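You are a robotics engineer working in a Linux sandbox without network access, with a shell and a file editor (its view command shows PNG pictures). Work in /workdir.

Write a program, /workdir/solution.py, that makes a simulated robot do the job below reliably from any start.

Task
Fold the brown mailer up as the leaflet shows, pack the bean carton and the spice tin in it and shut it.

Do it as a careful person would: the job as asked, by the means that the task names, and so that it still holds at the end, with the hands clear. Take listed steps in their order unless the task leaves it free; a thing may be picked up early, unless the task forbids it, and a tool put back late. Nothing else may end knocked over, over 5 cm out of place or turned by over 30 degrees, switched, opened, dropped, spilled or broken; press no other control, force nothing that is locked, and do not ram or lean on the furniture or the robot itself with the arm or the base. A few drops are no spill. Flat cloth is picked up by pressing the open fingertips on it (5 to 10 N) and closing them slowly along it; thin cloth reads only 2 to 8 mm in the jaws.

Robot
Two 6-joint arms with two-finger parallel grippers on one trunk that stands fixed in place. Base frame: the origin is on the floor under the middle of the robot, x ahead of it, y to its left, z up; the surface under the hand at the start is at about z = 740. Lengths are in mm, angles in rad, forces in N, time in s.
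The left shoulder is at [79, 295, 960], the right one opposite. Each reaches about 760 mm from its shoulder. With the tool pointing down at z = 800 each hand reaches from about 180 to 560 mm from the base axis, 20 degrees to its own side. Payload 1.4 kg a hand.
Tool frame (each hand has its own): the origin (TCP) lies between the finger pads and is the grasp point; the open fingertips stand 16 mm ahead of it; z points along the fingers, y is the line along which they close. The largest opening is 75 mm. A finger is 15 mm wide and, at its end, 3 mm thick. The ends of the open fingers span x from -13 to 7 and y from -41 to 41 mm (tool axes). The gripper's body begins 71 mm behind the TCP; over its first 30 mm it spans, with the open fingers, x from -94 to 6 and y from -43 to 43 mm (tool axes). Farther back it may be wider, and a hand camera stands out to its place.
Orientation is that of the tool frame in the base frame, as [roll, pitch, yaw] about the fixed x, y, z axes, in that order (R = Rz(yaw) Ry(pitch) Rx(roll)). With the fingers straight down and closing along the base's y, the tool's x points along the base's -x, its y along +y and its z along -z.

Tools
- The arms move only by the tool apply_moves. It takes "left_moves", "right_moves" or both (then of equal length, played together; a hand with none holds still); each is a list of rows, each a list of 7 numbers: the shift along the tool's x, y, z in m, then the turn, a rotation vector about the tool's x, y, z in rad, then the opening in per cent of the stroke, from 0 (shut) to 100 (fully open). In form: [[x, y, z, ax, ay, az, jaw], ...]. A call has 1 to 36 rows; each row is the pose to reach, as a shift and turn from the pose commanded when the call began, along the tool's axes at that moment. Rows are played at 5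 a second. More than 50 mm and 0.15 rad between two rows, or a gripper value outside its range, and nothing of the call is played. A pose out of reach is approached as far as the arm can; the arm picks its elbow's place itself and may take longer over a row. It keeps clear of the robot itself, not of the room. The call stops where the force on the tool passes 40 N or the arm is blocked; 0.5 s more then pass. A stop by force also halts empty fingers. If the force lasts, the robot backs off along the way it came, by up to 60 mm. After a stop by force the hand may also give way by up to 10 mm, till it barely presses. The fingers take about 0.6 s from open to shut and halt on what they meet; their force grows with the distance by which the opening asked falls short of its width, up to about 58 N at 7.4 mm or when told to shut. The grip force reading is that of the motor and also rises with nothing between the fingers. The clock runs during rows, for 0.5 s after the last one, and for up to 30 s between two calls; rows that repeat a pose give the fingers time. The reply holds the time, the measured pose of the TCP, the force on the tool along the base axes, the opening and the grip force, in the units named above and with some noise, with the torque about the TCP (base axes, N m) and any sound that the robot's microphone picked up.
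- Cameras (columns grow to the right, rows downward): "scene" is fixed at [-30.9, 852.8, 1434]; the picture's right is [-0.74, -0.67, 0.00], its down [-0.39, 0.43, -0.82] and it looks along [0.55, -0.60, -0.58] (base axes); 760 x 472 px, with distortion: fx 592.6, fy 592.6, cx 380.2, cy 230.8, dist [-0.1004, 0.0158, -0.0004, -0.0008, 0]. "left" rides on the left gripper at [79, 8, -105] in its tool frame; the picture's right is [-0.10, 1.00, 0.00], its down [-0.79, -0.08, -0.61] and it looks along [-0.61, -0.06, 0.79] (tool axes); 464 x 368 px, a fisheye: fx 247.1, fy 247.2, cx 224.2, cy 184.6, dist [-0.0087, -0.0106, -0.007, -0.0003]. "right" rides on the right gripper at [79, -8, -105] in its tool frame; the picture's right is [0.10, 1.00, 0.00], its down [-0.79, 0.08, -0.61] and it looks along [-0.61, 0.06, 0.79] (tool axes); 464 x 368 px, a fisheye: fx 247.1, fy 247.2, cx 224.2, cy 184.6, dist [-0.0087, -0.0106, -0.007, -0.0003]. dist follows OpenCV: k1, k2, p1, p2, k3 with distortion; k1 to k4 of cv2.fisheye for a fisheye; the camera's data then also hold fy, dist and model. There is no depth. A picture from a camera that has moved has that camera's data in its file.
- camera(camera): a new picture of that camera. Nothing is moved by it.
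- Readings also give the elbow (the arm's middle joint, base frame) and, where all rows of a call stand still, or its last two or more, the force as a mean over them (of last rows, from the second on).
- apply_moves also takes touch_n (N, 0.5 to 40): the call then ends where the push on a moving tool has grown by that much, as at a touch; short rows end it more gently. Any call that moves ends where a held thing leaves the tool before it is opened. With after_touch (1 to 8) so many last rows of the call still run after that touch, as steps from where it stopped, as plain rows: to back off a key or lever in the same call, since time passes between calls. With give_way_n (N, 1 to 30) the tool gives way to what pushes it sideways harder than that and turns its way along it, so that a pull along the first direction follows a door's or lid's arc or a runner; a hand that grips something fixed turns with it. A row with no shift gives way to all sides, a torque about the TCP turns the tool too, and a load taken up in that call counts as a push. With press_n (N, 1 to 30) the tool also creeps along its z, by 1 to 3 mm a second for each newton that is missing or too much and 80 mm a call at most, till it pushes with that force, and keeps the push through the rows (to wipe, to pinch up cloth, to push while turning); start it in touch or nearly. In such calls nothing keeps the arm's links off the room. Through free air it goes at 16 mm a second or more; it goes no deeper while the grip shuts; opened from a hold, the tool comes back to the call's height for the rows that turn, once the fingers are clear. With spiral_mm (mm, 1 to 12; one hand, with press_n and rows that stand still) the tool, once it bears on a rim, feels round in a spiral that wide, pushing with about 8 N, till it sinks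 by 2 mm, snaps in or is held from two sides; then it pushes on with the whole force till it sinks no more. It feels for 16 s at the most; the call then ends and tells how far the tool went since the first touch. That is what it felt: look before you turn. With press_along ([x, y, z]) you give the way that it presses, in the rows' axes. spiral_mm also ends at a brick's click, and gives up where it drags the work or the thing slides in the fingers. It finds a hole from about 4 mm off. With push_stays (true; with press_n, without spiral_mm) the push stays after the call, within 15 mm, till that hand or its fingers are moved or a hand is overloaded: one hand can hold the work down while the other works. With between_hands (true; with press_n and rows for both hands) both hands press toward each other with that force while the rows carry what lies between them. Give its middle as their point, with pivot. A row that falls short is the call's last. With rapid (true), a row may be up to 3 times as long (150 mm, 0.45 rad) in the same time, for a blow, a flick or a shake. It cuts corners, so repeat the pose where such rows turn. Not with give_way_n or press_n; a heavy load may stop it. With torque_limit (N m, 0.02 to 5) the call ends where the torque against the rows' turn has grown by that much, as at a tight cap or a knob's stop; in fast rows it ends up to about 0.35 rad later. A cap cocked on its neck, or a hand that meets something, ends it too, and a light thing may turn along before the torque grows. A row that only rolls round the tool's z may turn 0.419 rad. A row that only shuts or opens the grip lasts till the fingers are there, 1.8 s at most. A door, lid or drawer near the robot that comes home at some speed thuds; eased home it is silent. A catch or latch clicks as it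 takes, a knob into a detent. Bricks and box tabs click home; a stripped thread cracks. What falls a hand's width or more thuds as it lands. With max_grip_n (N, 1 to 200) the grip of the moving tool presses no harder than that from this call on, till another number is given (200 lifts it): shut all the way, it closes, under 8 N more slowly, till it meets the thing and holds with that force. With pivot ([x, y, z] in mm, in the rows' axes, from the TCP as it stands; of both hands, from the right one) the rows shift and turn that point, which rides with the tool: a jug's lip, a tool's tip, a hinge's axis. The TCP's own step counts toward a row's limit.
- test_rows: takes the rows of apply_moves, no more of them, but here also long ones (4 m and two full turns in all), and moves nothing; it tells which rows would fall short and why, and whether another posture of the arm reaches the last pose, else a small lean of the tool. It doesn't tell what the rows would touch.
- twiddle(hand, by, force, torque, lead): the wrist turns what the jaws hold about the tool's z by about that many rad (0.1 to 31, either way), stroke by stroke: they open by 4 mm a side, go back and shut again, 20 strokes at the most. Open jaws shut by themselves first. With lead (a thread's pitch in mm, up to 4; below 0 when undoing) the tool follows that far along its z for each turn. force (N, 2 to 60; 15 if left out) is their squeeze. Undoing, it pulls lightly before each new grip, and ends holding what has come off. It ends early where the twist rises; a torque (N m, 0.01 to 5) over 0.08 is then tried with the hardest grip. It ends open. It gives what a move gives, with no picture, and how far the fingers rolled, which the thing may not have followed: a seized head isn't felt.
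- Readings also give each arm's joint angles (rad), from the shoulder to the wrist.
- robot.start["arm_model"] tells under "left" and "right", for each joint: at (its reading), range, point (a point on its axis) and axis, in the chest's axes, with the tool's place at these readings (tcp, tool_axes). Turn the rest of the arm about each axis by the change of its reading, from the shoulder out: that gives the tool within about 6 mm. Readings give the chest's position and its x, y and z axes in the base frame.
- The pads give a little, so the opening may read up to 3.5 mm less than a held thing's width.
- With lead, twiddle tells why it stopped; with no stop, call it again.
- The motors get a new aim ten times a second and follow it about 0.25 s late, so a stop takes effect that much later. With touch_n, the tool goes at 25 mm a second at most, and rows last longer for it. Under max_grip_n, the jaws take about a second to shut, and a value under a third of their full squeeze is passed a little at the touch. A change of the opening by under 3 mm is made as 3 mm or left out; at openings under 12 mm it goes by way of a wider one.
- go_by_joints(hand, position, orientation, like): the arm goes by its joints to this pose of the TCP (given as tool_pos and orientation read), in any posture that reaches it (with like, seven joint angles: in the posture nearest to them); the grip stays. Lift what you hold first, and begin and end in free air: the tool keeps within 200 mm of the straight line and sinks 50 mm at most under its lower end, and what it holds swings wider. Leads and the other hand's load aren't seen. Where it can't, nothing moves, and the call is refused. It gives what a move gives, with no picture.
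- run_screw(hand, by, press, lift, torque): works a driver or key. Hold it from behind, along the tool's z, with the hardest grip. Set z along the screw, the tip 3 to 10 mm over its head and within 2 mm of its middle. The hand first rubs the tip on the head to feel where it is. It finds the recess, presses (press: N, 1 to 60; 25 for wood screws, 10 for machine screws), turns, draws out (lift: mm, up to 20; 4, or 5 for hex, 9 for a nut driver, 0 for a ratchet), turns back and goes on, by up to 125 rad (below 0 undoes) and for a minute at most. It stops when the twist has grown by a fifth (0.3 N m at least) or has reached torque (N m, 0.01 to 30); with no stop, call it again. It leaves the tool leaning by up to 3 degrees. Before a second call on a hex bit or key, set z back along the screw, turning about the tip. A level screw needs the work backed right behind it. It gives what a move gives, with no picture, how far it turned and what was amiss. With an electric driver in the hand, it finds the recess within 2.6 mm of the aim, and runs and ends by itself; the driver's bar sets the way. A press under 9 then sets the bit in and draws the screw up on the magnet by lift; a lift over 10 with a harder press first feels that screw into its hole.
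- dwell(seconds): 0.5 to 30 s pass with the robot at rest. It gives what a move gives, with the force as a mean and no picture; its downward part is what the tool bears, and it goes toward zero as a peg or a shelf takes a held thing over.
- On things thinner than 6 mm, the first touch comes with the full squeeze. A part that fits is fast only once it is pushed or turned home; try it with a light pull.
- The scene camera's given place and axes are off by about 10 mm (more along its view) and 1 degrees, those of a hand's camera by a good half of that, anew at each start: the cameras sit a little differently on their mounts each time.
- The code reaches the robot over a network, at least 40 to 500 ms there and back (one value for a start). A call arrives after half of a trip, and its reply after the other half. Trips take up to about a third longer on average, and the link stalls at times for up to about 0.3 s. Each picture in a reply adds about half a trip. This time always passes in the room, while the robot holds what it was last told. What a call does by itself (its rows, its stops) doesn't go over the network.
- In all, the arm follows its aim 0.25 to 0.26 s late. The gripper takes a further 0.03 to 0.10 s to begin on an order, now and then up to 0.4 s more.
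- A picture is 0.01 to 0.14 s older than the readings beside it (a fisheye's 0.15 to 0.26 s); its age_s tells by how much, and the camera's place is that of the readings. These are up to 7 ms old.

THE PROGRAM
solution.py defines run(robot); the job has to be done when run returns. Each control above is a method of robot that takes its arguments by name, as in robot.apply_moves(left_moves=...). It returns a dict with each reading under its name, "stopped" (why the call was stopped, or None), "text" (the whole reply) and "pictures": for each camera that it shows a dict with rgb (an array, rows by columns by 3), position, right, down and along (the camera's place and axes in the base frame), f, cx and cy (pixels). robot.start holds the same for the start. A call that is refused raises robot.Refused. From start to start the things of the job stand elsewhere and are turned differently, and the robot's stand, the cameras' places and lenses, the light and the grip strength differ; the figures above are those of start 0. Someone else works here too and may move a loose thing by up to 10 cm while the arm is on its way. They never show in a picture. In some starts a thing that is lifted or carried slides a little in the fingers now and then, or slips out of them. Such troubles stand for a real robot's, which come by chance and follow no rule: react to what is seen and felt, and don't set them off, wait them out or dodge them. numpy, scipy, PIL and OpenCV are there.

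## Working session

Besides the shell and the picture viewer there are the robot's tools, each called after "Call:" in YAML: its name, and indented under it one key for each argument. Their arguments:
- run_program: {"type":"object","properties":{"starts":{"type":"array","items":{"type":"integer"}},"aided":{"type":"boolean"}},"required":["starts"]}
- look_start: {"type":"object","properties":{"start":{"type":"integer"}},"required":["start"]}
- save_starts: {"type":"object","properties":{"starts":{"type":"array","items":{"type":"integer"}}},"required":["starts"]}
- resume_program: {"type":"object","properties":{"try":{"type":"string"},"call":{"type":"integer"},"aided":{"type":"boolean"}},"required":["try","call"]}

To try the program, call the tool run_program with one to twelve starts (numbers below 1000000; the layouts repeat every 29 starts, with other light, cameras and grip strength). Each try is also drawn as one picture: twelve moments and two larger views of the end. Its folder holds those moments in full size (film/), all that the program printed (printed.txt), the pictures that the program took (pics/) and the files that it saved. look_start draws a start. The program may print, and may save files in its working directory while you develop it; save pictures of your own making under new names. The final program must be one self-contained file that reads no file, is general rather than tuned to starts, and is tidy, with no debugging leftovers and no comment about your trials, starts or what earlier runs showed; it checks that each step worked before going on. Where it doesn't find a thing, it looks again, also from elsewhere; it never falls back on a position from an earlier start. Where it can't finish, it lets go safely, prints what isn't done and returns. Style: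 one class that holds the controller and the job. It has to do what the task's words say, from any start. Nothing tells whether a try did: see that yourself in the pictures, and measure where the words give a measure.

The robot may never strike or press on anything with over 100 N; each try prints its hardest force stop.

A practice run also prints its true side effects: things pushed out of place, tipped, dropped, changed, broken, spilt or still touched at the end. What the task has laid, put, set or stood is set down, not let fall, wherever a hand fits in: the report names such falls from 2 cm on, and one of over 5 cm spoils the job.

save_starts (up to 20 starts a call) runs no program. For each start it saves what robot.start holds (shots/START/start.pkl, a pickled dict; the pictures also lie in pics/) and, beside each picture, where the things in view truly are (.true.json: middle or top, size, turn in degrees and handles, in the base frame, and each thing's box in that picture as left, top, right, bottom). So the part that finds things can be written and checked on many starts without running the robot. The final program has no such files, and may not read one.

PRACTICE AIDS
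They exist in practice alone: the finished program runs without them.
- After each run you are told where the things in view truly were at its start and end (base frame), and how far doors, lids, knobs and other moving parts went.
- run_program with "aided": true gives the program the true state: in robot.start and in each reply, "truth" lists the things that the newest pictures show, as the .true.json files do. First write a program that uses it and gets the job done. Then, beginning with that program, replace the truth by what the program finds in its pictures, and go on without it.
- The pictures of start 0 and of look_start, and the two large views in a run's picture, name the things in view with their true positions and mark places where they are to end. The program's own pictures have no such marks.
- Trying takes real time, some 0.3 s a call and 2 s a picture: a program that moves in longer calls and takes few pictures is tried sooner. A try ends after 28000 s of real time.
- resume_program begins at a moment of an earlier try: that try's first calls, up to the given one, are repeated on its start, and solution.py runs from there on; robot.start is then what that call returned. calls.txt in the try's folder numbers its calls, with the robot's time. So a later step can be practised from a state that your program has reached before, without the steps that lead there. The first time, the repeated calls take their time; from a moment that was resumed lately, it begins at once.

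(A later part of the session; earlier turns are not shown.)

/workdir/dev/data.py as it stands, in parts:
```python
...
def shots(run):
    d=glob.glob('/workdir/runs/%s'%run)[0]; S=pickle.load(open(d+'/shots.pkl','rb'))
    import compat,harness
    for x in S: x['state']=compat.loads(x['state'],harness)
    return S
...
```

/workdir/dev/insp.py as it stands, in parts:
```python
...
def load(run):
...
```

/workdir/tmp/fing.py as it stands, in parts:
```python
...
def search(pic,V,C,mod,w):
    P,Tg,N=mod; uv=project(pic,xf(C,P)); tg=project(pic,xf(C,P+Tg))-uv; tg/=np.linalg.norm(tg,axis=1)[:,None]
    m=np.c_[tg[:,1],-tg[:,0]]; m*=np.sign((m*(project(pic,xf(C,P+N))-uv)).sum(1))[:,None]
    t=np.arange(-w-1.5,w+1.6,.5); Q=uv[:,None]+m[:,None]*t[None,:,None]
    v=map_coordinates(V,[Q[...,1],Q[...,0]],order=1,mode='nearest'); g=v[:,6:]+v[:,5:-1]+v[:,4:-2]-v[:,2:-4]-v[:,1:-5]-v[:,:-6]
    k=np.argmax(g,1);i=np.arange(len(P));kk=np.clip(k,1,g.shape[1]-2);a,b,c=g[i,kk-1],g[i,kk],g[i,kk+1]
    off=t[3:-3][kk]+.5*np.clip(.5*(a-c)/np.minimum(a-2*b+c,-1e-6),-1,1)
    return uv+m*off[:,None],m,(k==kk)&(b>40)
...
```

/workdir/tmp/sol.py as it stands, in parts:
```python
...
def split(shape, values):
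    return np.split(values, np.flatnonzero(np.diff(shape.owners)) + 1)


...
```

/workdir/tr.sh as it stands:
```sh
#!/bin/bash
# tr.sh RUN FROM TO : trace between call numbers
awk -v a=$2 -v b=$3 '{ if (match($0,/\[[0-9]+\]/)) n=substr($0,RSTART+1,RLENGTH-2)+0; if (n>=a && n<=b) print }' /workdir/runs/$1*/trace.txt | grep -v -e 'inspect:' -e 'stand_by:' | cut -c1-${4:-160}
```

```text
truly, at the end (base frame, mm): brown mailer right wall top middle [435.0, -109.0, 809.0], turned to 90.6 degrees (shut 90.0, open 0.0); brown mailer right lid wing middle [435.0, -101.0, 782.0], turned to 89.1 degrees (shut 90.0, open 0.0); brown mailer right outer wall middle [435.0, -112.0, 776.0], turned to 89.6 degrees (shut 90.0, open 0.0); brown mailer right inner wall middle [435.0, -105.0, 776.0], turned to 88.7 degrees (shut 90.0, open 0.0); brown mailer lid middle [429.0, -9.0, 807.0], turned to 91.1 degrees (shut 90.0, open 0.0); brown mailer left wall top middle [422.0, 91.0, 810.0], turned to 88.9 degrees (shut 90.0, open 0.0); brown mailer front wall middle [367.0, -13.0, 775.0], turned to 89.2 degrees (shut 90.0, open 0.0); brown mailer left outer wall middle [422.0, 94.0, 776.0], turned to 89.6 degrees (shut 90.0, open 0.0); brown mailer left inner wall middle [423.0, 87.0, 776.0], turned to 90.5 degrees (shut 90.0, open 0.0); brown mailer left lid wing middle [424.0, 83.0, 782.0], turned to 89.1 degrees (shut 90.0, open 0.0); leaflet middle [612.0, 270.0, 873.0], turned -73.0 degrees
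truly, parts that move: brown mailer front wall turns from 90 (shut) to 0 (open) degrees: 0 at the start, 0 to 158 on the way, 89.2 at the end; brown mailer left front ear turns from 90 (shut) to 0 (open) degrees: -0 at the start, -67.2 to 157.6 on the way, 89.5 at the end; brown mailer left outer wall turns from 90 (shut) to 0 (open) degrees: 0 at the start, 0 to 90.5 on the way, 89.6 at the end; brown mailer right front ear turns from 90 (shut) to 0 (open) degrees: -0 at the start, -67.2 to 149.8 on the way, 89.5 at the end; brown mailer left wall top turns from 90 (shut) to 0 (open) degrees: 0 at the start, 0 to 92.6 on the way, 88.9 at the end; brown mailer back wall turns from 90 (shut) to 0 (open) degrees: -0 at the start, -0 to 148.1 on the way, 91.1 at the end; brown mailer right outer wall turns from 90 (shut) to 0 (open) degrees: 0 at the start, 0 to 90.4 on the way, 89.6 at the end; brown mailer right back ear turns from 90 (shut) to 0 (open) degrees: 0 at the start, -25.4 to 162.3 on the way, 89.6 at the end
[926] end | 429 -9 741 -86 front=89 fearL=90 outerL=90 fearR=90 topL=89 back=91 outerR=90 bearR=90 innerL=90 bearL=90 topR=91 innerR=89 wingR=89 lid=91 tuck=88 wingL=89
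0:57 0:117 1:151 2:189 3:235 4:278 5:316 6:341 7:376 8:410 9:463 10:537 11:575 12:636 13:661 14:709 15:757 16:783 17:852 18:877

start 150: the program ran to its end; ended at 1716 s after 951 calls; force stops 0; side effects: none; picture: runs/157_start150/film.png
truly, at the start (base frame, mm): brown mailer middle [339.0, -140.0, 741.0], turned -113.0 degrees; bean carton middle [251.0, 302.0, 751.0], turned 144.0 degrees; brown mailer inside top [342.0, -142.0, 743.0], turned -113.0 degrees; spice tin middle [360.0, -519.0, 749.0], turned -138.0 degrees; brown mailer right outer wall middle [284.0, -266.0, 741.0], turned to 0.0 degrees (shut 90.0, open 0.0); brown mailer right wall top middle [270.0, -301.0, 741.0], turned to 0.0 degrees (shut 90.0, open 0.0); brown mailer right inner wall middle [255.0, -334.0, 741.0], turned to 0.0 degrees (shut 90.0, open 0.0); brown mailer right back ear middle [375.0, -294.0, 741.0], turned to 0.0 degrees (shut 90.0, open 0.0); brown mailer right front ear middle [202.0, -220.0, 741.0], turned to -0.0 degrees (shut 90.0, open 0.0); brown mailer back wall middle [427.0, -178.0, 741.0], turned to -0.0 degrees (shut 90.0, open 0.0); brown mailer front wall middle [251.0, -102.0, 741.0], turned to 0.0 degrees (shut 90.0, open 0.0); brown mailer right lid wing middle [467.0, -323.0, 741.0], turned to 0.0 degrees (shut 90.0, open 0.0); brown mailer lid middle [513.0, -215.0, 741.0], turned to -0.0 degrees (shut 90.0, open 0.0); leaflet middle [658.0, 260.0, 873.0], turned -89.0 degrees; brown mailer left outer wall middle [393.0, -14.0, 741.0], turned to 0.0 degrees (shut 90.0, open 0.0); brown mailer left back ear middle [476.0, -60.0, 741.0], turned to 0.0 degrees (shut 90.0, open 0.0)
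truly, at the end (base frame, mm): brown mailer right wall top middle [439.0, -110.0, 809.0], turned to 92.4 degrees (shut 90.0, open 0.0); brown mailer right lid wing middle [439.0, -102.0, 782.0], turned to 89.1 degrees (shut 90.0, open 0.0); brown mailer right outer wall middle [440.0, -113.0, 776.0], turned to 89.6 degrees (shut 90.0, open 0.0); brown mailer right inner wall middle [439.0, -106.0, 776.0], turned to 87.0 degrees (shut 90.0, open 0.0); brown mailer lid middle [431.0, -10.0, 807.0], turned to 91.1 degrees (shut 90.0, open 0.0); brown mailer left wall top middle [421.0, 90.0, 810.0], turned to 88.5 degrees (shut 90.0, open 0.0); brown mailer front wall middle [369.0, -15.0, 775.0], turned to 89.2 degrees (shut 90.0, open 0.0); brown mailer left outer wall middle [421.0, 93.0, 776.0], turned to 89.6 degrees (shut 90.0, open 0.0); brown mailer left inner wall middle [422.0, 86.0, 776.0], turned to 90.9 degrees (shut 90.0, open 0.0); brown mailer left lid wing middle [423.0, 82.0, 782.0], turned to 89.1 degrees (shut 90.0, open 0.0); leaflet middle [658.0, 260.0, 873.0], turned -89.0 degrees
truly, parts that move: brown mailer right outer wall turns from 90 (shut) to 0 (open) degrees: 0 at the start, 0 to 90.4 on the way, 89.6 at the end; brown mailer right wall top turns from 90 (shut) to 0 (open) degrees: 0 at the start, 0 to 99.8 on the way, 92.4 at the end; brown mailer right inner wall turns from 90 (shut) to 0 (open) degrees: 0 at the start, -1.5 to 99.6 on the way, 87 at the end; brown mailer right back ear turns from 90 (shut) to 0 (open) degrees: 0 at the start, -27.8 to 168.2 on the way, 89.6 at the end; brown mailer right front ear turns from 90 (shut) to 0 (open) degrees: -0 at the start, -66.5 to 147 on the way, 89.5 at the end; brown mailer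 back wall turns from 90 (shut) to 0 (open) degrees: -0 at the start, -0 to 148.9 on the way, 91.1 at the end; brown mailer front wall turns from 90 (shut) to 0 (open) degrees: 0 at the start, 0 to 157.8 on the way, 89.2 at the end; brown mailer right lid wing turns from 90 (shut) to 0 (open) degrees: 0 at the start, 0 to 161.6 on the way, 89.1 at the end
[951] end | 430 -10 741 -85 outerR=90 topR=92 innerR=87 bearR=90 fearR=90 back=91 front=89 wingR=89 lid=91 outerL=90 bearL=90 tuck=88 innerL=91 topL=88 fearL=90 wingL=89
0:57 0:119 1:154 2:194 3:241 4:283 5:321 6:346 7:382 8:416 9:469 10:544 11:583 12:642 13:667 14:715 15:782 16:808 17:877 18:902

start 151: the program ran to its end; ended at 1639 s after 960 calls; force stops 0; side effects: none; picture: runs/157_start151/film.png
truly, at the start (base frame, mm): brown mailer middle [379.0, -6.0, 741.0], turned -115.0 degrees; bean carton middle [376.0, 330.0, 751.0], turned 113.0 degrees; brown mailer inside top [383.0, -8.0, 743.0], turned -115.0 degrees; spice tin middle [373.0, -347.0, 749.0], turned -134.0 degrees; brown mailer right wall top middle [305.0, -164.0, 741.0], turned to 0.0 degrees (shut 90.0, open 0.0); brown mailer right back ear middle [410.0, -161.0, 741.0], turned to 0.0 degrees (shut 90.0, open 0.0); brown mailer right outer wall middle [321.0, -130.0, 741.0], turned to 0.0 degrees (shut 90.0, open 0.0); brown mailer right inner wall middle [289.0, -198.0, 741.0], turned to 0.0 degrees (shut 90.0, open 0.0); brown mailer left front ear middle [348.0, 150.0, 741.0], turned to -0.0 degrees (shut 90.0, open 0.0); brown mailer front wall middle [293.0, 35.0, 741.0], turned to 0.0 degrees (shut 90.0, open 0.0); brown mailer right lid wing middle [501.0, -193.0, 741.0], turned to 0.0 degrees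 (shut 90.0, open 0.0); brown mailer right front ear middle [240.0, -81.0, 741.0], turned to -0.0 degrees (shut 90.0, open 0.0); brown mailer left outer wall middle [437.0, 119.0, 741.0], turned to 0.0 degrees (shut 90.0, open 0.0); brown mailer left wall top middle [453.0, 152.0, 741.0], turned to 0.0 degrees (shut 90.0, open 0.0); brown mailer back wall middle [466.0, -47.0, 741.0], turned to -0.0 degrees (shut 90.0, open 0.0); brown mailer left inner wall middle [469.0, 186.0, 741.0], turned to 0.0 degrees (shut 90.0, open 0.0)
truly, at the end (base frame, mm): brown mailer right wall top middle [431.0, -110.0, 810.0], turned to 88.0 degrees (shut 90.0, open 0.0); brown mailer right lid wing middle [431.0, -102.0, 782.0], turned to 89.1 degrees (shut 90.0, open 0.0); brown mailer right outer wall middle [431.0, -114.0, 776.0], turned to 89.6 degrees (shut 90.0, open 0.0); brown mailer right inner wall middle [431.0, -107.0, 776.0], turned to 91.4 degrees (shut 90.0, open 0.0); brown mailer lid middle [424.0, -10.0, 807.0], turned to 91.1 degrees (shut 90.0, open 0.0); brown mailer left wall top middle [417.0, 90.0, 810.0], turned to 88.2 degrees (shut 90.0, open 0.0); brown mailer front wall middle [362.0, -15.0, 775.0], turned to 89.2 degrees (shut 90.0, open 0.0); brown mailer tuck flap middle [365.0, -15.0, 774.0], turned to 88.5 degrees (shut 90.0, open 0.0); brown mailer left outer wall middle [416.0, 93.0, 776.0], turned to 89.6 degrees (shut 90.0, open 0.0); brown mailer left inner wall middle [417.0, 86.0, 776.0], turned to 91.2 degrees (shut 90.0, open 0.0); brown mailer left lid wing middle [418.0, 82.0, 782.0], turned to 89.1 degrees (shut 90.0, open 0.0)
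truly, parts that move: brown mailer right wall top turns from 90 (shut) to 0 (open) degrees: 0 at the start, 0 to 99.5 on the way, 88 at the end; brown mailer right back ear turns from 90 (shut) to 0 (open) degrees: 0 at the start, -24.2 to 167.2 on the way, 89.5 at the end; brown mailer right outer wall turns from 90 (shut) to 0 (open) degrees: 0 at the start, 0 to 90.4 on the way, 89.6 at the end; brown mailer right inner wall turns from 90 (shut) to 0 (open) degrees: 0 at the start, -1.4 to 110.2 on the way, 91.4 at the end; brown mailer left front ear turns from 90 (shut) to 0 (open) degrees: -0 at the start, -63.3 to 149.2 on the way, 89.5 at the end; brown mailer front wall turns from 90 (shut) to 0 (open) degrees: 0 at the start, 0 to 156.8 on the way, 89.2 at the end; brown mailer right lid wing turns from 90 (shut) to 0 (open) degrees: 0 at the start, 0 to 160.1 on the way, 89.1 at the end; brown mailer right front ear turns from 90 (shut) to 0 (open) degrees: -0 at the start, -63.3 to 148.3 on the way, 89.5 at the end
[960] end | 424 -10 741 -86 topR=88 bearR=90 outerR=90 innerR=91 fearL=90 front=89 wingR=89 fearR=90 outerL=90 topL=88 back=91 innerL=91 bearL=90 lid=91 wingL=89 tuck=88
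0:57 0:138 1:174 2:213 3:259 4:303 5:342 6:367 7:402 8:437 9:491 10:553 11:591 12:669 13:694 14:743 15:791 16:817 17:886 18:911

start 152: the program ran to its end; ended at 1663 s after 937 calls; force stops 0; side effects: none; picture: runs/157_start152/film.png
truly, at the start (base frame, mm): brown mailer middle [434.0, -118.0, 741.0], turned 38.0 degrees; bean carton middle [415.0, 255.0, 751.0], turned -23.0 degrees; brown mailer inside top [432.0, -114.0, 743.0], turned 38.0 degrees; spice tin middle [481.0, -424.0, 749.0], turned 86.0 degrees; brown mailer left front ear middle [392.0, -270.0, 741.0], turned to -0.0 degrees (shut 90.0, open 0.0); brown mailer left outer wall middle [326.0, -202.0, 741.0], turned to 0.0 degrees (shut 90.0, open 0.0); brown mailer left wall top middle [296.0, -225.0, 741.0], turned to 0.0 degrees (shut 90.0, open 0.0); brown mailer left inner wall middle [267.0, -248.0, 741.0], turned to 0.0 degrees (shut 90.0, open 0.0); brown mailer front wall middle [493.0, -193.0, 741.0], turned to 0.0 degrees (shut 90.0, open 0.0); brown mailer left back ear middle [276.0, -122.0, 741.0], turned to 0.0 degrees (shut 90.0, open 0.0); brown mailer tuck flap middle [262.0, 103.0, 741.0], turned to -0.0 degrees (shut 90.0, open 0.0); brown mailer lid middle [318.0, 32.0, 741.0], turned to -0.0 degrees (shut 90.0, open 0.0); brown mailer back wall middle [375.0, -42.0, 741.0], turned to -0.0 degrees (shut 90.0, open 0.0); brown mailer left lid wing middle [225.0, -40.0, 741.0], turned to 0.0 degrees (shut 90.0, open 0.0); brown mailer right lid wing middle [410.0, 104.0, 741.0], turned to 0.0 degrees (shut 90.0, open 0.0); brown mailer right front ear middle [593.0, -113.0, 741.0], turned to -0.0 degrees (shut 90.0, open 0.0)
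truly, at the end (base frame, mm): brown mailer right wall top middle [434.0, -106.0, 810.0], turned to 88.4 degrees (shut 90.0, open 0.0); brown mailer right lid wing middle [433.0, -98.0, 782.0], turned to 89.1 degrees (shut 90.0, open 0.0); brown mailer right outer wall middle [434.0, -109.0, 776.0], turned to 89.6 degrees (shut 90.0, open 0.0); brown mailer right inner wall middle [433.0, -102.0, 776.0], turned to 91.0 degrees (shut 90.0, open 0.0); brown mailer lid middle [423.0, -6.0, 807.0], turned to 91.1 degrees (shut 90.0, open 0.0); brown mailer left wall top middle [413.0, 93.0, 810.0], turned to 88.1 degrees (shut 90.0, open 0.0); brown mailer front wall middle [362.0, -13.0, 775.0], turned to 89.2 degrees (shut 90.0, open 0.0); brown mailer tuck flap middle [365.0, -12.0, 774.0], turned to 88.5 degrees (shut 90.0, open 0.0); brown mailer left outer wall middle [413.0, 97.0, 776.0], turned to 89.6 degrees (shut 90.0, open 0.0); brown mailer left inner wall middle [413.0, 89.0, 776.0], turned to 91.2 degrees (shut 90.0, open 0.0); brown mailer left lid wing middle [414.0, 86.0, 782.0], turned to 89.1 degrees (shut 90.0, open 0.0)
truly, parts that move: brown mailer left front ear turns from 90 (shut) to 0 (open) degrees: -0 at the start, -62 to 152.3 on the way, 89.5 at the end; brown mailer left outer wall turns from 90 (shut) to 0 (open) degrees: 0 at the start, 0 to 90.5 on the way, 89.6 at the end; brown mailer left wall top turns from 90 (shut) to 0 (open) degrees: 0 at the start, 0 to 91.2 on the way, 88.1 at the end; brown mailer left inner wall turns from 90 (shut) to 0 (open) degrees: 0 at the start, -1.2 to 110.8 on the way, 91.2 at the end; brown mailer front wall turns from 90 (shut) to 0 (open) degrees: 0 at the start, 0 to 156.5 on the way, 89.2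 at the end; brown mailer left back ear turns from 90 (shut) to 0 (open) degrees: 0 at the start, -26.6 to 166.8 on the way, 89.6 at the end; brown mailer tuck flap turns from 90 (shut) to 0 (open) degrees: -0 at the start, -1.4 to 125.8 on the way, 88.5 at the end; brown mailer lid turns from 90 (shut) to 0 (open) degrees: -0 at the start, -27.4 to 91.1 on the way, 91.1 at the end
[937] end | 423 -6 741 -84 fearL=90 outerL=90 topL=88 innerL=91 front=89 bearL=90 tuck=88 lid=91 back=91 wingL=89 wingR=89 fearR=90 bearR=90 outerR=90 topR=88 innerR=91
0:57 1:138 2:178 3:226 4:268 5:306 6:331 7:366 8:401 9:455 10:532 11:569 12:647 13:672 14:720 15:768 16:794 17:863 18:888

start 153: the program ran to its end; ended at 1789 s after 933 calls; force stops 0; side effects: none; picture: runs/157_start153/film.png
truly, at the start (base frame, mm): brown mailer middle [312.0, -36.0, 741.0], turned -122.0 degrees; bean carton middle [300.0, 313.0, 751.0], turned 116.0 degrees; brown mailer inside top [315.0, -38.0, 743.0], turned -122.0 degrees; spice tin middle [247.0, -379.0, 749.0], turned -42.0 degrees; brown mailer front wall middle [231.0, 14.0, 741.0], turned to 0.0 degrees (shut 90.0, open 0.0); brown mailer left front ear middle [300.0, 122.0, 741.0], turned to -0.0 degrees (shut 90.0, open 0.0); brown mailer left outer wall middle [385.0, 80.0, 741.0], turned to 0.0 degrees (shut 90.0, open 0.0); brown mailer left wall top middle [405.0, 112.0, 741.0], turned to 0.0 degrees (shut 90.0, open 0.0); brown mailer left inner wall middle [425.0, 143.0, 741.0], turned to 0.0 degrees (shut 90.0, open 0.0); brown mailer right back ear middle [323.0, -194.0, 741.0], turned to 0.0 degrees (shut 90.0, open 0.0); brown mailer right outer wall middle [238.0, -153.0, 741.0], turned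 to 0.0 degrees (shut 90.0, open 0.0); brown mailer right front ear middle [164.0, -94.0, 741.0], turned to -0.0 degrees (shut 90.0, open 0.0); brown mailer right wall top middle [218.0, -184.0, 741.0], turned to 0.0 degrees (shut 90.0, open 0.0); brown mailer back wall middle [393.0, -87.0, 741.0], turned to -0.0 degrees (shut 90.0, open 0.0); brown mailer left back ear middle [459.0, 21.0, 741.0], turned to 0.0 degrees (shut 90.0, open 0.0); brown mailer right inner wall middle [199.0, -215.0, 741.0], turned to 0.0 degrees (shut 90.0, open 0.0)
truly, at the end (base frame, mm): brown mailer right wall top middle [432.0, -107.0, 810.0], turned to 89.5 degrees (shut 90.0, open 0.0); brown mailer right lid wing middle [432.0, -99.0, 782.0], turned to 89.1 degrees (shut 90.0, open 0.0); brown mailer right outer wall middle [432.0, -110.0, 776.0], turned to 89.6 degrees (shut 90.0, open 0.0); brown mailer left wall top middle [422.0, 93.0, 810.0], turned to 88.9 degrees (shut 90.0, open 0.0); brown mailer right inner wall middle [432.0, -103.0, 776.0], turned to 89.9 degrees (shut 90.0, open 0.0); brown mailer lid middle [427.0, -7.0, 807.0], turned to 91.1 degrees (shut 90.0, open 0.0); brown mailer left outer wall middle [421.0, 96.0, 776.0], turned to 89.6 degrees (shut 90.0, open 0.0); brown mailer left inner wall middle [422.0, 89.0, 776.0], turned to 90.4 degrees (shut 90.0, open 0.0); brown mailer left lid wing middle [423.0, 85.0, 782.0], turned to 89.1 degrees (shut 90.0, open 0.0); brown mailer front wall middle [365.0, -10.0, 775.0], turned to 89.2 degrees (shut 90.0, open 0.0); brown mailer back wall middle [488.0, -4.0, 776.0], turned to 91.1 degrees (shut 90.0, open 0.0); leaflet middle [722.0, 258.0, 873.0], turned -89.0 degrees
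truly, parts that move: brown mailer front wall turns from 90 (shut) to 0 (open) degrees: 0 at the start, 0 to 156.3 on the way, 89.2 at the end; brown mailer left front ear turns from 90 (shut) to 0 (open) degrees: -0 at the start, -61.7 to 149 on the way, 89.5 at the end; brown mailer left outer wall turns from 90 (shut) to 0 (open) degrees: 0 at the start, 0 to 90.4 on the way, 89.6 at the end; brown mailer left wall top turns from 90 (shut) to 0 (open) degrees: 0 at the start, 0 to 92 on the way, 88.9 at the end; brown mailer left inner wall turns from 90 (shut) to 0 (open) degrees: 0 at the start, -1 to 104.9 on the way, 90.4 at the end; brown mailer right back ear turns from 90 (shut) to 0 (open) degrees: 0 at the start, -26.7 to 170.5 on the way, 89.6 at the end; brown mailer right outer wall turns from 90 (shut) to 0 (open) degrees: 0 at the start, 0 to 90.4 on the way, 89.6 at the end; brown mailer right front ear turns from 90 (shut) to 0 (open) degrees: -0 at the start, -61.7 to 146.5 on the way, 89.5 at the end
[933] end | 427 -7 741 -87 front=89 fearL=90 outerL=90 topL=89 innerL=90 bearR=90 outerR=90 fearR=90 topR=90 back=91 bearL=90 innerR=90 wingR=89 lid=91 tuck=88 wingL=89
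0:57 0:139 1:174 2:213 3:260 4:302 5:340 6:365 7:400 8:435 9:488 10:547 11:586 12:645 13:670 14:717 15:764 16:790 17:859 18:884

start 154: the program ran to its end; ended at 1937 s after 983 calls; force stops 0; side effects: none; picture: runs/157_start154/film.png
truly, at the start (base frame, mm): brown mailer middle [408.0, -14.0, 741.0], turned -131.0 degrees; bean carton middle [278.0, 271.0, 751.0], turned -124.0 degrees; brown mailer inside top [411.0, -17.0, 743.0], turned -131.0 degrees; spice tin middle [318.0, -381.0, 749.0], turned -120.0 degrees; brown mailer right back ear middle [395.0, -172.0, 741.0], turned to 0.0 degrees (shut 90.0, open 0.0); brown mailer right inner wall middle [269.0, -173.0, 741.0], turned to 0.0 degrees (shut 90.0, open 0.0); brown mailer right wall top middle [293.0, -146.0, 741.0], turned to 0.0 degrees (shut 90.0, open 0.0); brown mailer right outer wall middle [318.0, -118.0, 741.0], turned to 0.0 degrees (shut 90.0, open 0.0); brown mailer right lid wing middle [474.0, -228.0, 741.0], turned to 0.0 degrees (shut 90.0, open 0.0); brown mailer right front ear middle [253.0, -48.0, 741.0], turned to -0.0 degrees (shut 90.0, open 0.0); brown mailer back wall middle [480.0, -77.0, 741.0], turned to -0.0 degrees (shut 90.0, open 0.0); brown mailer front wall middle [337.0, 49.0, 741.0], turned to 0.0 degrees (shut 90.0, open 0.0); brown mailer lid middle [551.0, -139.0, 741.0], turned to -0.0 degrees (shut 90.0, open 0.0); brown mailer left front ear middle [422.0, 144.0, 741.0], turned to -0.0 degrees (shut 90.0, open 0.0); brown mailer tuck flap middle [618.0, -199.0, 741.0], turned to -0.0 degrees (shut 90.0, open 0.0); brown mailer left outer wall middle [499.0, 89.0, 741.0], turned to 0.0 degrees (shut 90.0, open 0.0)
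truly, at the end (base frame, mm): brown mailer right wall top middle [433.0, -107.0, 810.0], turned to 90.3 degrees (shut 90.0, open 0.0); brown mailer right lid wing middle [433.0, -99.0, 782.0], turned to 89.1 degrees (shut 90.0, open 0.0); brown mailer right outer wall middle [433.0, -110.0, 776.0], turned to 89.6 degrees (shut 90.0, open 0.0); brown mailer right inner wall middle [432.0, -103.0, 776.0], turned to 89.1 degrees (shut 90.0, open 0.0); brown mailer lid middle [427.0, -7.0, 807.0], turned to 91.1 degrees (shut 90.0, open 0.0); brown mailer left wall top middle [421.0, 93.0, 810.0], turned to 88.7 degrees (shut 90.0, open 0.0); brown mailer front wall middle [365.0, -10.0, 775.0], turned to 89.2 degrees (shut 90.0, open 0.0); brown mailer left outer wall middle [421.0, 96.0, 776.0], turned to 89.6 degrees (shut 90.0, open 0.0); brown mailer left inner wall middle [421.0, 89.0, 776.0], turned to 90.6 degrees (shut 90.0, open 0.0); brown mailer left lid wing middle [422.0, 85.0, 782.0], turned to 89.1 degrees (shut 90.0, open 0.0)
truly, parts that move: brown mailer right back ear turns from 90 (shut) to 0 (open) degrees: 0 at the start, -25.3 to 161.2 on the way, 89.5 at the end; brown mailer right inner wall turns from 90 (shut) to 0 (open) degrees: 0 at the start, -1.1 to 99.3 on the way, 89.1 at the end; brown mailer right wall top turns from 90 (shut) to 0 (open) degrees: 0 at the start, -0.1 to 99.8 on the way, 90.3 at the end; brown mailer right outer wall turns from 90 (shut) to 0 (open) degrees: 0 at the start, 0 to 90.4 on the way, 89.6 at the end; brown mailer right lid wing turns from 90 (shut) to 0 (open) degrees: 0 at the start, 0 to 158.6 on the way, 89.1 at the end; brown mailer right front ear turns from 90 (shut) to 0 (open) degrees: -0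 at the start, -63.6 to 149.3 on the way, 89.5 at the end; brown mailer back wall turns from 90 (shut) to 0 (open) degrees: -0 at the start, -0 to 147.7 on the way, 91.1 at the end; brown mailer front wall turns from 90 (shut) to 0 (open) degrees: 0 at the start, 0 to 156.8 on the way, 89.2 at the end
[983] end | 427 -7 741 -87 bearR=90 innerR=89 topR=90 outerR=90 wingR=89 fearR=90 back=91 front=89 lid=91 fearL=90 tuck=88 outerL=90 topL=89 innerL=91 bearL=90 wingL=89
0:57 0:137 1:174 2:212 3:260 4:302 5:340 6:365 7:400 7:435 8:466 9:520 10:591 11:630 12:687 13:712 14:765 15:814 16:840 17:909 18:934

start 155: the program ran to its end; ended at 1695 s after 979 calls; force stops 0; side effects: none; picture: runs/157_start155/film.png
truly, at the start (base frame, mm): brown mailer middle [448.0, -29.0, 741.0], turned -91.0 degrees; bean carton middle [463.0, 359.0, 751.0], turned 25.0 degrees; brown mailer inside top [452.0, -29.0, 743.0], turned -91.0 degrees; spice tin middle [606.0, -336.0, 749.0], turned -38.0 degrees; brown mailer left front ear middle [356.0, 99.0, 741.0], turned to -0.0 degrees (shut 90.0, open 0.0); brown mailer front wall middle [353.0, -28.0, 741.0], turned to 0.0 degrees (shut 90.0, open 0.0); brown mailer left outer wall middle [450.0, 108.0, 741.0], turned to 0.0 degrees (shut 90.0, open 0.0); brown mailer left wall top middle [451.0, 146.0, 741.0], turned to 0.0 degrees (shut 90.0, open 0.0); brown mailer left inner wall middle [451.0, 182.0, 741.0], turned to 0.0 degrees (shut 90.0, open 0.0); brown mailer left back ear middle [544.0, 97.0, 741.0], turned to 0.0 degrees (shut 90.0, open 0.0); brown mailer right front ear middle [353.0, -156.0, 741.0], turned to -0.0 degrees (shut 90.0, open 0.0); brown mailer back wall middle [544.0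, -30.0, 741.0], turned to -0.0 degrees (shut 90.0, open 0.0); brown mailer right outer wall middle [447.0, -167.0, 741.0], turned to 0.0 degrees (shut 90.0, open 0.0); brown mailer right inner wall middle [446.0, -241.0, 741.0], turned to 0.0 degrees (shut 90.0, open 0.0); brown mailer left lid wing middle [640.0, 86.0, 741.0], turned to 0.0 degrees (shut 90.0, open 0.0); brown mailer right wall top middle [446.0, -204.0, 741.0], turned to 0.0 degrees (shut 90.0, open 0.0)
truly, at the end (base frame, mm): brown mailer right wall top middle [437.0, -106.0, 810.0], turned to 90.1 degrees (shut 90.0, open 0.0); brown mailer right lid wing middle [437.0, -98.0, 782.0], turned to 89.1 degrees (shut 90.0, open 0.0); brown mailer right outer wall middle [437.0, -110.0, 776.0], turned to 89.6 degrees (shut 90.0, open 0.0); brown mailer right inner wall middle [437.0, -102.0, 776.0], turned to 89.3 degrees (shut 90.0, open 0.0); brown mailer left wall top middle [421.0, 94.0, 810.0], turned to 88.0 degrees (shut 90.0, open 0.0); brown mailer lid middle [429.0, -6.0, 807.0], turned to 91.1 degrees (shut 90.0, open 0.0); brown mailer left outer wall middle [421.0, 97.0, 776.0], turned to 89.6 degrees (shut 90.0, open 0.0); brown mailer front wall middle [367.0, -11.0, 775.0], turned to 89.2 degrees (shut 90.0, open 0.0); brown mailer left inner wall middle [422.0, 90.0, 776.0], turned to 91.4 degrees (shut 90.0, open 0.0); brown mailer left lid wing middle [423.0, 86.0, 782.0], turned to 89.1 degrees (shut 90.0, open 0.0)
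truly, parts that move: brown mailer left front ear turns from 90 (shut) to 0 (open) degrees: -0 at the start, -66.2 to 148.3 on the way, 89.5 at the end; brown mailer front wall turns from 90 (shut) to 0 (open) degrees: 0 at the start, 0 to 157.8 on the way, 89.2 at the end; brown mailer left outer wall turns from 90 (shut) to 0 (open) degrees: 0 at the start, 0 to 90.4 on the way, 89.6 at the end; brown mailer left wall top turns from 90 (shut) to 0 (open) degrees: 0 at the start, -0.2 to 90 on the way, 88 at the end; brown mailer left inner wall turns from 90 (shut) to 0 (open) degrees: 0 at the start, -0.9 to 111.5 on the way, 91.4 at the end; brown mailer left back ear turns from 90 (shut) to 0 (open) degrees: 0 at the start, -29.5 to 167 on the way, 89.6 at the end; brown mailer right front ear turns from 90 (shut) to 0 (open) degrees: -0 at the start, -66.2 to 146.4 on the way, 89.5 at the end; brown mailer back wall turns from 90 (shut) to 0 (open) degrees: -0 at the start, -0 to 149.3 on the way, 91.1 at the end
[979] end | 429 -6 741 -85 fearL=90 front=89 outerL=90 topL=88 innerL=91 bearL=90 fearR=90 back=91 outerR=90 innerR=89 wingL=89 topR=90 bearR=90 wingR=89 lid=91 tuck=88
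0:57 0:140 0:178 1:213 2:253 3:300 4:342 5:379 6:404 7:439 8:474 9:528 10:589 11:629 12:687 13:712 14:761 15:810 16:836 17:905 18:930
```

```bash
cd /workdir; cat > /tmp/cl.py <<'E'
import glob,re,sys
for d in sorted(glob.glob('/workdir/runs/%s_*'%sys.argv[1])):
    t=open(d+'/trace.txt').read().split('\n'); cur={}; out=[]; on=False; box0=None
    for l in t:
        for k,v in re.findall(r'\b(lid|tuck)=(-?\d+)',l): cur[k]=int(v)
        m=re.search(r'\| (\d+) (-?\d+) 74\d (-?\d+)',l)
        if m: cur['box']=tuple(map(int,m.groups()))
        if l.startswith('== 18'): on=True; box0=cur['box']; out.append('rest %d/%d'%(cur['lid'],cur['tuck']))
        m=re.search(r'ask (\d+) (\d+) ease (\S+); seen (-?\d+) (\d+)',l)
        if on and m and int(m[1])>=46 and m[2]=='120': out.append('%d/%d'%(cur['lid'],cur['tuck'])+('(%s/%s e%.0f)'%(m[4],m[5],float(m[3])) if int(m[1])<60 else ''))
        if on and m and m[2] in('100','90') and int(m[1])>60: out.append('%d/%d'%(cur['lid'],cur['tuck']))
    if on: print(d[-3:],*out,'slid',[b-a for a,b in zip(box0,cur['box'])])
E
python3 /tmp/cl.py 157; ./tr.sh 157_start148 57 140 150 | head -40; ./tr.sh 157_start148 736 873 150 | head -70
```

```text
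144 rest 3/68 41/114(41/114 e-6) 47/119(48/118 e-8) 54/119(55/118 e-9) 60/119 66/119 71/117 75/101 slid [6, 1, 0]
145 rest 4/76 42/120(43/119 e-4) 49/120(50/119 e-4) 56/120(57/118 e-5) 60/124 65/124 71/124 74/106 slid [-1, 0, 0]
146 rest 3/71 36/120(35/119 e-4) 43/120(42/119 e-5) 52/120(52/118 e-6) 56/123 61/123 66/123 75/100 slid [2, 0, 0]
147 rest 3/73 41/116(41/115 e-6) 48/122(47/117 e-8) 54/122(55/124 e-5) 59/122 65/122 71/122 72/103 slid [2, 0, 0]
149 rest 4/70 39/115(39/114 e-7) 46/121(46/119 e-8) 53/121(54/118 e-9) 59/121 65/119 71/117 74/101 slid [6, 0, 1]
150 rest 4/71 38/118(38/119 e-4) 45/118(45/118 e-5) 51/124(51/120 e-5) 56/124 62/124 67/124 74/102 slid [4, 0, 0]
151 rest 4/70 41/113(40/114 e-6) 48/118(47/116 e-9) 55/120(55/118 e-10) 60/120 66/120 72/118 75/101 slid [3, 1, 0]
152 rest 4/72 41/114(40/115 e-6) 47/120(47/119 e-7) 53/120(55/121 e-6) 58/120 65/120 70/120 73/102 slid [2, 0, 0]
153 rest 5/66 40/107(40/108 e-10) 47/118(47/117 e-12) 53/118(49/110 e-18) 57/132 64/132 71/130 74/102 slid [4, 2, 0]
154 rest 4/73 41/116(41/116 e-5) 49/116(50/118 e-6) 55/119(55/122 e-5) 57/122 62/122 68/122 73/103 slid [0, -1, 0]
155 rest 3/72 39/120(38/119 e-4) 46/120(45/121 e-3) 53/120(54/122 e-2) 58/120 64/120 70/120 74/106 slid [3, 0, 0]
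== 0 lay the blank out [57]
[58] pick:1579 r(382 -117 58.4) F(-3 -3 1) g75.1/0 | 
[59] pick:1580 r(383 -116 59.0) F(-3 -4 1) g75.1/0 | 
[62] grasp:1597 r(383 -119 39.5) F(-3 -3 1) g75.1/0 | 
[63] grasp:1597 r(384 -113 32.8) F(0 -0 1) g75.1/0 | 
[64] grasp:1599 r(383 -117 8.7) F(1 -0 1) g75.1/0 | 
   land right -1.2 [ 0. -0. 11.]
[73] grasp:1602 r(382 -118 1.9) F(-1 -0 -2) g75.1/0 | 
[74] grasp:1603 r(381 -120 3.6) F(0 1 -1) g49.7/16 | 
[75] grasp:1604 r(381 -119 24.2) F(0 1 -2) g49.7/15 | 
[76] set_down:1618 r(420 -91 24.6) F(-3 -3 0) g49.7/16 | 
[77] set_down:1620 r(418 -90 3.9) F(1 -0 1) g49.7/15 | 
[78] set_down:1621 r(418 -92 1.4) F(3 3 3) g74.5/0 | 
[79] set_down:1622 r(419 -89 68.7) F(0 1 -2) g74.7/0 | 
[80] pick:1579 l(-356 132 59.3) F(0 -1 1) g75.1/0 | 
[81] pick:1580 l(-356 132 59.3) F(-0 -1 1) g75.1/0 | 
[84] grasp:1597 l(-356 130 39.5) F(0 -2 1) g75.1/0 | 
[85] grasp:1597 l(-356 133 31.8) F(-1 -2 2) g75.1/0 | 
[86] grasp:1599 l(-356 133 14.4) F(0 0 2) g75.1/0 | 
   land left 5.0 [-1. -1. 10.]
[94] grasp:1602 l(-356 132 3.2) F(0 -0 -2) g75.1/0 | 
[95] grasp:1603 l(-356 131 4.5) F(-0 -0 -1) g54.4/13 | 
[96] grasp:1604 l(-356 131 24.2) F(0 0 -3) g54.4/12 | 
[97] set_down:1618 l(-368 295 24.9) F(-1 -6 -1) g54.4/13 | 
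[98] set_down:1620 l(-369 291 2.2) F(0 0 0) g54.4/13 | 
[99] set_down:1621 l(-369 293 2.2) F(-0 -0 1) g75.1/0 | 
[100] set_down:1622 l(-369 294 68.7) F(-1 2 -1) g75.1/0 | 
[101] slide:1306 l(-1 133 51.4) F(4 3 -1) | 
   land left 6.7 [-5.  3.  8.]
[108] slide:1308 l(-3 130 -0.8) F(-2 -2 16) | 452 -4 742 -64 
[109] slide:1306 r(-2 -78 52.7) F(-1 3 -1) | 
   land right -1.9 [-1. -1.  9.]
[115] slide:1308 r(-2 -80 1.4) F(1 -2 16) | 
[116] slide:1312 l(-48 126 0.4) F(6 2 9) r(9 -78 2.0) F(-5 2 13) | 448 4 742 -54 
[117] slide:1312 l(-92 115 2.3) F(7 3 11) r(12 -69 1.5) F(-2 -4 13) | 445 16 742 -45 
[118] slide:1312 l(-133 92 2.4) F(6 7 11) r(9 -57 2.3) F(-0 -6 12) | 439 32 742 -34 
[119] slide:1312 l(-170 55 2.3) F(4 7 11) r(3 -48 2.4) F(1 -7 12) | 428 46 742 -22 
[120] slide:1312 l(-191 26 3.0) F(2 6 12) r(-3 -40 2.5) F(2 -6 12) | 420 54 742 -13 
[121] slide:1318 l(-41 144 63.0) F(0 -1 -1) | 419 55 742 -13 
[122] slide:1318 r(11 -63 62.7) F(-0 1 -1) | 420 54 742 -13 
[736] track | 
   seen off (2 1 0.3) lid -1/-1 tin
== 14 pack the bean carton [736]
[738] pick:1579 l(-460 129 58.4) F(1 -5 0) g74.9/0 | 
[739] pick:1580 l(-459 129 58.4) F(1 -5 1) g74.9/0 | 
[742] look_around:1102 l(-339 -119 220.8) F(-0 3 1) g74.9/0 | 
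[745] look_around:1102 l(-336 -27 268.8) F(1 -2 -3) g74.9/0 | 
[748] look_around:1102 l(-263 -128 159.7) F(-0 2 1) g74.9/0 | 
[752] pick:1579 l(-619 -46 59.6) F(1 -1 1) g74.9/0 | 
[753] pick:1580 l(-619 -46 59.3) F(0 -1 1) g74.9/0 | 
[756] pick:1579 l(-539 -145 60.1) F(-1 1 -1) g74.9/0 | 
[757] pick:1580 l(-540 -145 60.1) F(-2 1 -1) g74.9/0 | 
[760] look_around:1102 l(-339 -118 220.5) F(-0 1 -2) g74.9/0 | 
[763] look_around:1102 l(-336 -25 268.9) F(0 -2 -2) g74.9/0 | 
[766] look_around:1102 l(-262 -127 160.3) F(-0 2 0) g74.9/0 | 
[770] pick:1579 l(-620 -34 59.3) F(-1 -1 0) g74.9/0 | 
[771] pick:1580 l(-620 -34 59.3) F(-0 -0 2) g74.9/0 | 
[774] grasp:1597 l(-621 -34 41.0) F(0 -0 2) g74.9/0 | 
[775] grasp:1597 l(-620 -33 32.3) F(-1 -1 0) g74.9/0 | 
[776] grasp:1599 l(-619 -32 14.4) F(-0 0 2) g74.9/0 | 
   land left 5.5 [-3. -0. 10.]
[783] grasp:1602 l(-618 -33 2.5) F(-1 1 -2) g74.9/0 | 
[784] grasp:1603 l(-618 -34 4.0) F(-1 1 -1) | 
[785] grasp:1604 l(-618 -33 23.6) F(-0 -0 -2) | 
[786] grasp:1607 l(-618 -32 4.9) F(1 -1 1) g74.9/0 | 
[787] grasp:1608 l(-621 -30 59.2) F(0 0 -1) g74.9/0 | 
[788] pick:1579 l(-617 -38 58.1) F(-2 3 -1) g74.9/0 | 
[789] pick:1580 l(-617 -38 58.1) F(-3 3 -1) g74.9/0 | 
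[792] look_around:1102 l(-341 -115 220.2) F(-1 4 1) g74.9/0 | 
[795] look_around:1102 l(-337 -25 268.1) F(0 -3 -2) g74.9/0 | 
[798] look_around:1102 l(-261 -128 160.4) F(0 1 1) g74.9/0 | 
[802] pick:1579 l(-620 -35 59.1) F(1 0 2) g74.9/0 | 
[803] pick:1580 l(-620 -34 59.1) F(0 -0 1) g74.9/0 | 
[806] grasp:1597 l(-620 -36 40.7) F(1 0 1) g74.9/0 | 
[807] grasp:1597 l(-622 -32 31.7) F(-0 -0 0) g74.9/0 | 
[808] grasp:1599 l(-620 -34 13.6) F(1 -1 1) g74.9/0 | 
   land left 5.9 [-4. -0. 10.]
[814] grasp:1602 l(-621 -33 2.8) F(0 -1 -2) g74.9/0 | 
[815] grasp:1603 l(-620 -35 3.6) F(-1 1 -1) | 
[816] grasp:1604 l(-620 -34 23.9) F(1 -1 -2) | 
[817] grasp:1607 l(-620 -33 4.6) F(1 -1 1) g74.9/0 | 
[818] grasp:1608 l(-622 -30 60.4) F(-1 1 -1) g74.9/0 | 
[819] pick:1579 l(-619 -37 59.3) F(-2 3 -1) g74.9/0 | 
[820] pick:1580 l(-619 -38 58.8) F(-3 3 -1) g74.9/0 | 
[823] look_around:1102 l(-341 -115 220.6) F(-1 4 1) g74.9/0 | 
[826] look_around:1102 l(-336 -26 268.6) F(0 -0 -0) g74.9/0 | 
[829] look_around:1102 l(-262 -127 159.9) F(-1 2 1) g74.9/0 | 
[833] pick:1579 l(-621 -29 58.3) F(-0 0 1) g74.9/0 | 
[834] pick:1580 l(-622 -28 58.5) F(-0 0 2) g74.9/0 | 
[837] grasp:1597 l(-621 -29 41.0) F(-0 1 1) g74.9/0 | 
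[838] grasp:1597 l(-622 -27 32.3) F(-0 -1 2) g74.9/0 | 
[839] grasp:1599 l(-620 -25 13.4) F(0 -1 1) g74.9/0 | 
   land left 5.4 [-1.  0. 10.]
[845] grasp:1602 l(-620 -25 2.2) F(0 0 -2) g74.9/0 | 
[846] grasp:1603 l(-619 -27 3.2) F(-1 1 -1) | 
[847] grasp:1604 l(-619 -27 22.8) F(1 0 -2) | 
[848] grasp:1607 l(-619 -26 4.1) F(2 -2 1) g74.5/0 | 
[849] grasp:1608 l(-622 -24 59.0) F(1 -0 -2) g74.5/0 | 
SNAG the bean carton cannot be picked up pack:1922 pick:1591
[850] withdraw:984 r(323 -143 200.7) F(0 -1 0) g74.5/0 | 
[851] withdraw:986 r(323 -139 266.2) F(1 -1 -2) g74.5/0 | 
[852] withdraw:984 l(-619 -27 61.6) F(-0 0 -1) g74.5/0 | 
[853] withdraw:986 l(-621 -44 122.0) F(1 1 -1) g74.5/0 | 
[854] withdraw:986 l(-620 -53 159.1) F(-1 0 -2) g74.5/0 | 
[855] withdraw:986 l(-622 -64 196.2) F(0 0 -1) g74.5/0 | 
[857] view_mailer:1177 l(-34 -68 274.7) F(-0 0 1) g74.5/0 | 
[858] view_mailer:1178 l(-34 -67 274.9) F(-0 -0 1) g74.5/0 | 
[861] view_mailer:1177 l(-143 -58 309.3) F(2 2 3) g74.5/0 | 
[862] view_mailer:1178 l(-143 -58 310.1) F(1 3 2) g74.5/0 | 
[866] view_mailer:1177 r(19 -71 272.2) F(3 -2 -2) g74.5/0 | 
```

```bash
cd /workdir; python3 - <<'E'
import pickle,sys,numpy as np,cv2
S=pickle.load(open('runs/157_start148/shots.pkl','rb'))
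sel=[x for x in S if 736<=x['n']<=775]
print([(x['n'],x['cam']) for x in sel])
for x in sel[:2]: print({k:(v['centre'],v.get('yaw')) for k,v in x['truth'].items() if k in('bean carton','leaflet')})
ims=[x['pic']['rgb'] for x in sel[:6]]
m=np.vstack([np.hstack(ims[:3]),np.hstack(ims[3:6])]); cv2.imwrite('tmp/m.png',m[...,::-1])
for x in S:
    if 95<x['n']<135: print(x['n'],x['truth']['bean carton']['centre'])
E
cat src/20_sight.py | sed -n 1,140p
```

```text
[(736, 'right'), (741, 'left'), (744, 'left'), (747, 'left'), (750, 'left'), (755, 'left'), (759, 'left'), (762, 'left'), (765, 'left'), (768, 'left'), (773, 'left')]
{'bean carton': ([557.0, 458.0, 751.0], -133.0), 'leaflet': ([907.0, 293.0, 873.0], -84.0)}
{'bean carton': ([557.0, 458.0, 751.0], -133.0), 'leaflet': ([907.0, 293.0, 873.0], -84.0)}
127 [557.0, 458.0, 751.0]
131 [557.0, 458.0, 751.0]
def solid(points):
    return np.c_[points, np.zeros(len(points))][:, :3]


def hull(points):
    return cv2.convexHull(np.float32(points[:, :2]))[:, 0]


def sampled(corners, step=4.0):
    """Points along a closed outline."""
    corners = solid(corners)
    sides = []
    for a, b in zip(corners, np.roll(corners, -1, 0)):
        count = int(np.ceil(norm(b - a) / step))
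        sides.append(a + np.outer(np.arange(count) + .5, b - a) / count)
    return np.concatenate(sides)


def shape_of(outlines, thickness=0, step=4.0):
    """Faces for the edge search: points along their outlines, and the face that owns each."""
    rims = [sampled(outline, step) for outline in outlines]
    owners = np.repeat(np.arange(len(rims)), [len(rim) for rim in rims])
    return Shape(np.concatenate(rims), owners, thickness)


def filled(outlines, step):
    """Points along the outlines and all over their faces, and the face that owns each."""
    faces = []
    for outline in outlines:
        grid = product(*map(np.arange, outline.min(0) + step / 2, outline.max(0), (step, step)))
        inner = [point for point in grid if cv2.pointPolygonTest(np.float32(outline), point, False) > 0]
        faces.append(np.r_[sampled(outline, step), solid(np.reshape(inner, (-1, 2)))])
    return Shape(np.concatenate(faces), np.repeat(np.arange(len(faces)), list(map(len, faces))), 0)


def footprint(item):
    """The item's outline from above, with its corners cut off."""
    x, y, cut = item.size[0] / 2, item.size[1] / 2, item.corner
    half = [(x - cut, -y), (x, cut - y), (x, y - cut), (x - cut, y)]
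    return np.array(half + mirrored(half))


def block(item):
    corners, height = footprint(item), item.size[2]
    sides = [[(*a, 0), (*b, 0), (*b, height), (*a, height)]
             for a, b in zip(corners, np.roll(corners, 1, 0))]
    return shape_of([[(*corner, height) for corner in corners], *sides], step=2.5)


def guises(item):
    """The sets of marks by which the item is known: what is printed on its top, and its body."""
    def mark(colour, outlines, height, shape=None):
        shape = shape or shape_of([solid(outline) + height * UP for outline in outlines], step=2.5)
        area = sum(cv2.contourArea(np.float32(outline)) for outline in outlines)
        return Mark(colour, outlines, height, shape, area)

    printed = [mark(*part, item.size[2]) for part in PRINTS.get(item.name, ())]
    body = [mark(item.colour, [footprint(item)], item.size[2] / 2, block(item))]
    return [printed, body] if printed else [body]


def finger_outline(side):
    """A finger of the open hand as its camera sees it."""
    inner = [(-42.6, 0, -40), (-22.2, 0, -10), (-15.4, 0, 0), (-11, 0, 5), (-3.5, 0, 12),
             (5, 0, 16.3)]
    outer = [(5, 2, 16.3), (6.5, 2.95, 14.5), (6.5, 4.8, 5), (6.5, 7.3, -10), (6.5, 10.9, -20),
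             (6.5, 23.4, -50), (6.5, 24.85, -56)]
    return (np.array(inner + outer) + [0, STROKE / 2, 0]) * [1, side, 1]


Shape = namedtuple('Shape', 'points owners thickness')
Mark = namedtuple('Mark', 'colour outlines height shape area')
Match = namedtuple('Match', 'shape normals targets tried')
BLANK = [outline for *_, outline in PANELS.values()]
MAILER = shape_of(BLANK, 3)
FACES = filled(BLANK, 13)
FINGERS = shape_of([finger_outline(1), finger_outline(-1)], step=2)
WOBBLE = vec(.6, .6, .6, .002, .002, .002)      # how far one picture's camera may be off
MOUNT_SPREAD = vec(5, 5, 5, .008, .008, .008)
ARM_SPREAD = np.r_[np.radians([.6, .7, .7, 3.5, 1.5, 2.5]), 2.5, 2.5, 2.5, MOUNT_SPREAD, 2.5, 1.5, 1.5, .004]
HOME = np.radians([-6, 6, 99, 76, 90, -6])      # a posture in which the readings are nearly true
SURVEY = ((310, 330, 960, 0, 0), (400, 330, 1010, 0, 20), (420, 110, 1000, -10, 20),
          (330, 100, 930, -20, -5), (400, 60, 844, -90, 0), (300, 20, 834, 0, 10),
          (420, 100, 854, 20, -15), (350, 30, 864, -70, -5), (300, 250, 900, 60, 0))
SEARCH = (SURVEY[:2] + SURVEY[-1:], ((390, 470, 900, 20, 0), (280, 490, 900, 50, -5), (440, 300, 900, 0, 0)))


def project(lens, points):
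    """Pixels of points that are given in the frame of a fisheye camera."""
    radius = np.hypot(points[..., 0], points[..., 1]) + 1e-9
    angle = np.arctan2(radius, points[..., 2])
    focus, column, row, *bends = lens
    bend = np.polyval([*bends[::-1], 1], np.minimum(angle, 1.2) ** 2)
    return points[..., :2] * (focus * angle * bend / radius)[..., None] + [column, row]


def lookup(image, pixels, outside=np.nan):
    return map_coordinates(image, [pixels[..., 1], pixels[..., 0]], order=1, cval=outside)


def ramp(values, low, high):
    return np.clip((values - low) / (high - low), 0, 1)


def placed(shape, frames):
    frames = np.asarray(frames)[np.minimum(shape.owners, len(frames) - 1)]
    return np.einsum('nij,nj->ni', frames[:, :3, :3], shape.points) + frames[:, :3, 3]


def painted(size, outlines):
    mask = np.zeros(size, np.uint8)
    for outline in outlines:
        cv2.fillPoly(mask, [np.int32(outline * 16)], 1, shift=4)
    return mask


def split(shape, values):
    return np.split(values, np.flatnonzero(np.diff(shape.owners)) + 1)


def hand_mask(size, lens, mount, gap):
    """The pixels that the camera's own hand hides."""
    finger = np.array([(7, 0, 17), (7, 4, 17), (-4, 0, 13), (-16, 0, 0), (-46, 0, -40),
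                       (-94, 0, -57), (7, 26, -56), (7, 0, -56)]) + [0, gap / 2, 0]
    body = np.array([(x, y, z) for x in (7, -94) for y in (-55, 55) for z in (-56, -200)])
    hulls = []
    for corners in (finger, finger * [1, -1, 1], body):
        shares = np.linspace(0, .5, 4)[:, None, None, None]
        points = (shares * corners + (1 - shares) * corners[:, None]).reshape(-1, 3)
        hulls.append(hull(project(lens, apply(inv(mount), points))))
    return cv2.dilate(painted(size, hulls), np.ones((7, 7))) > 0


def tones(rgb):
    """How warm, how red and how light each pixel is."""
    red, green, blue = cv2.split(np.log(cv2.GaussianBlur(np.float32(rgb), (0, 0), .7) + 4))
    return np.array([red - blue, red - green, (red + green + blue) / 3])


def likeness(view, colour):
```

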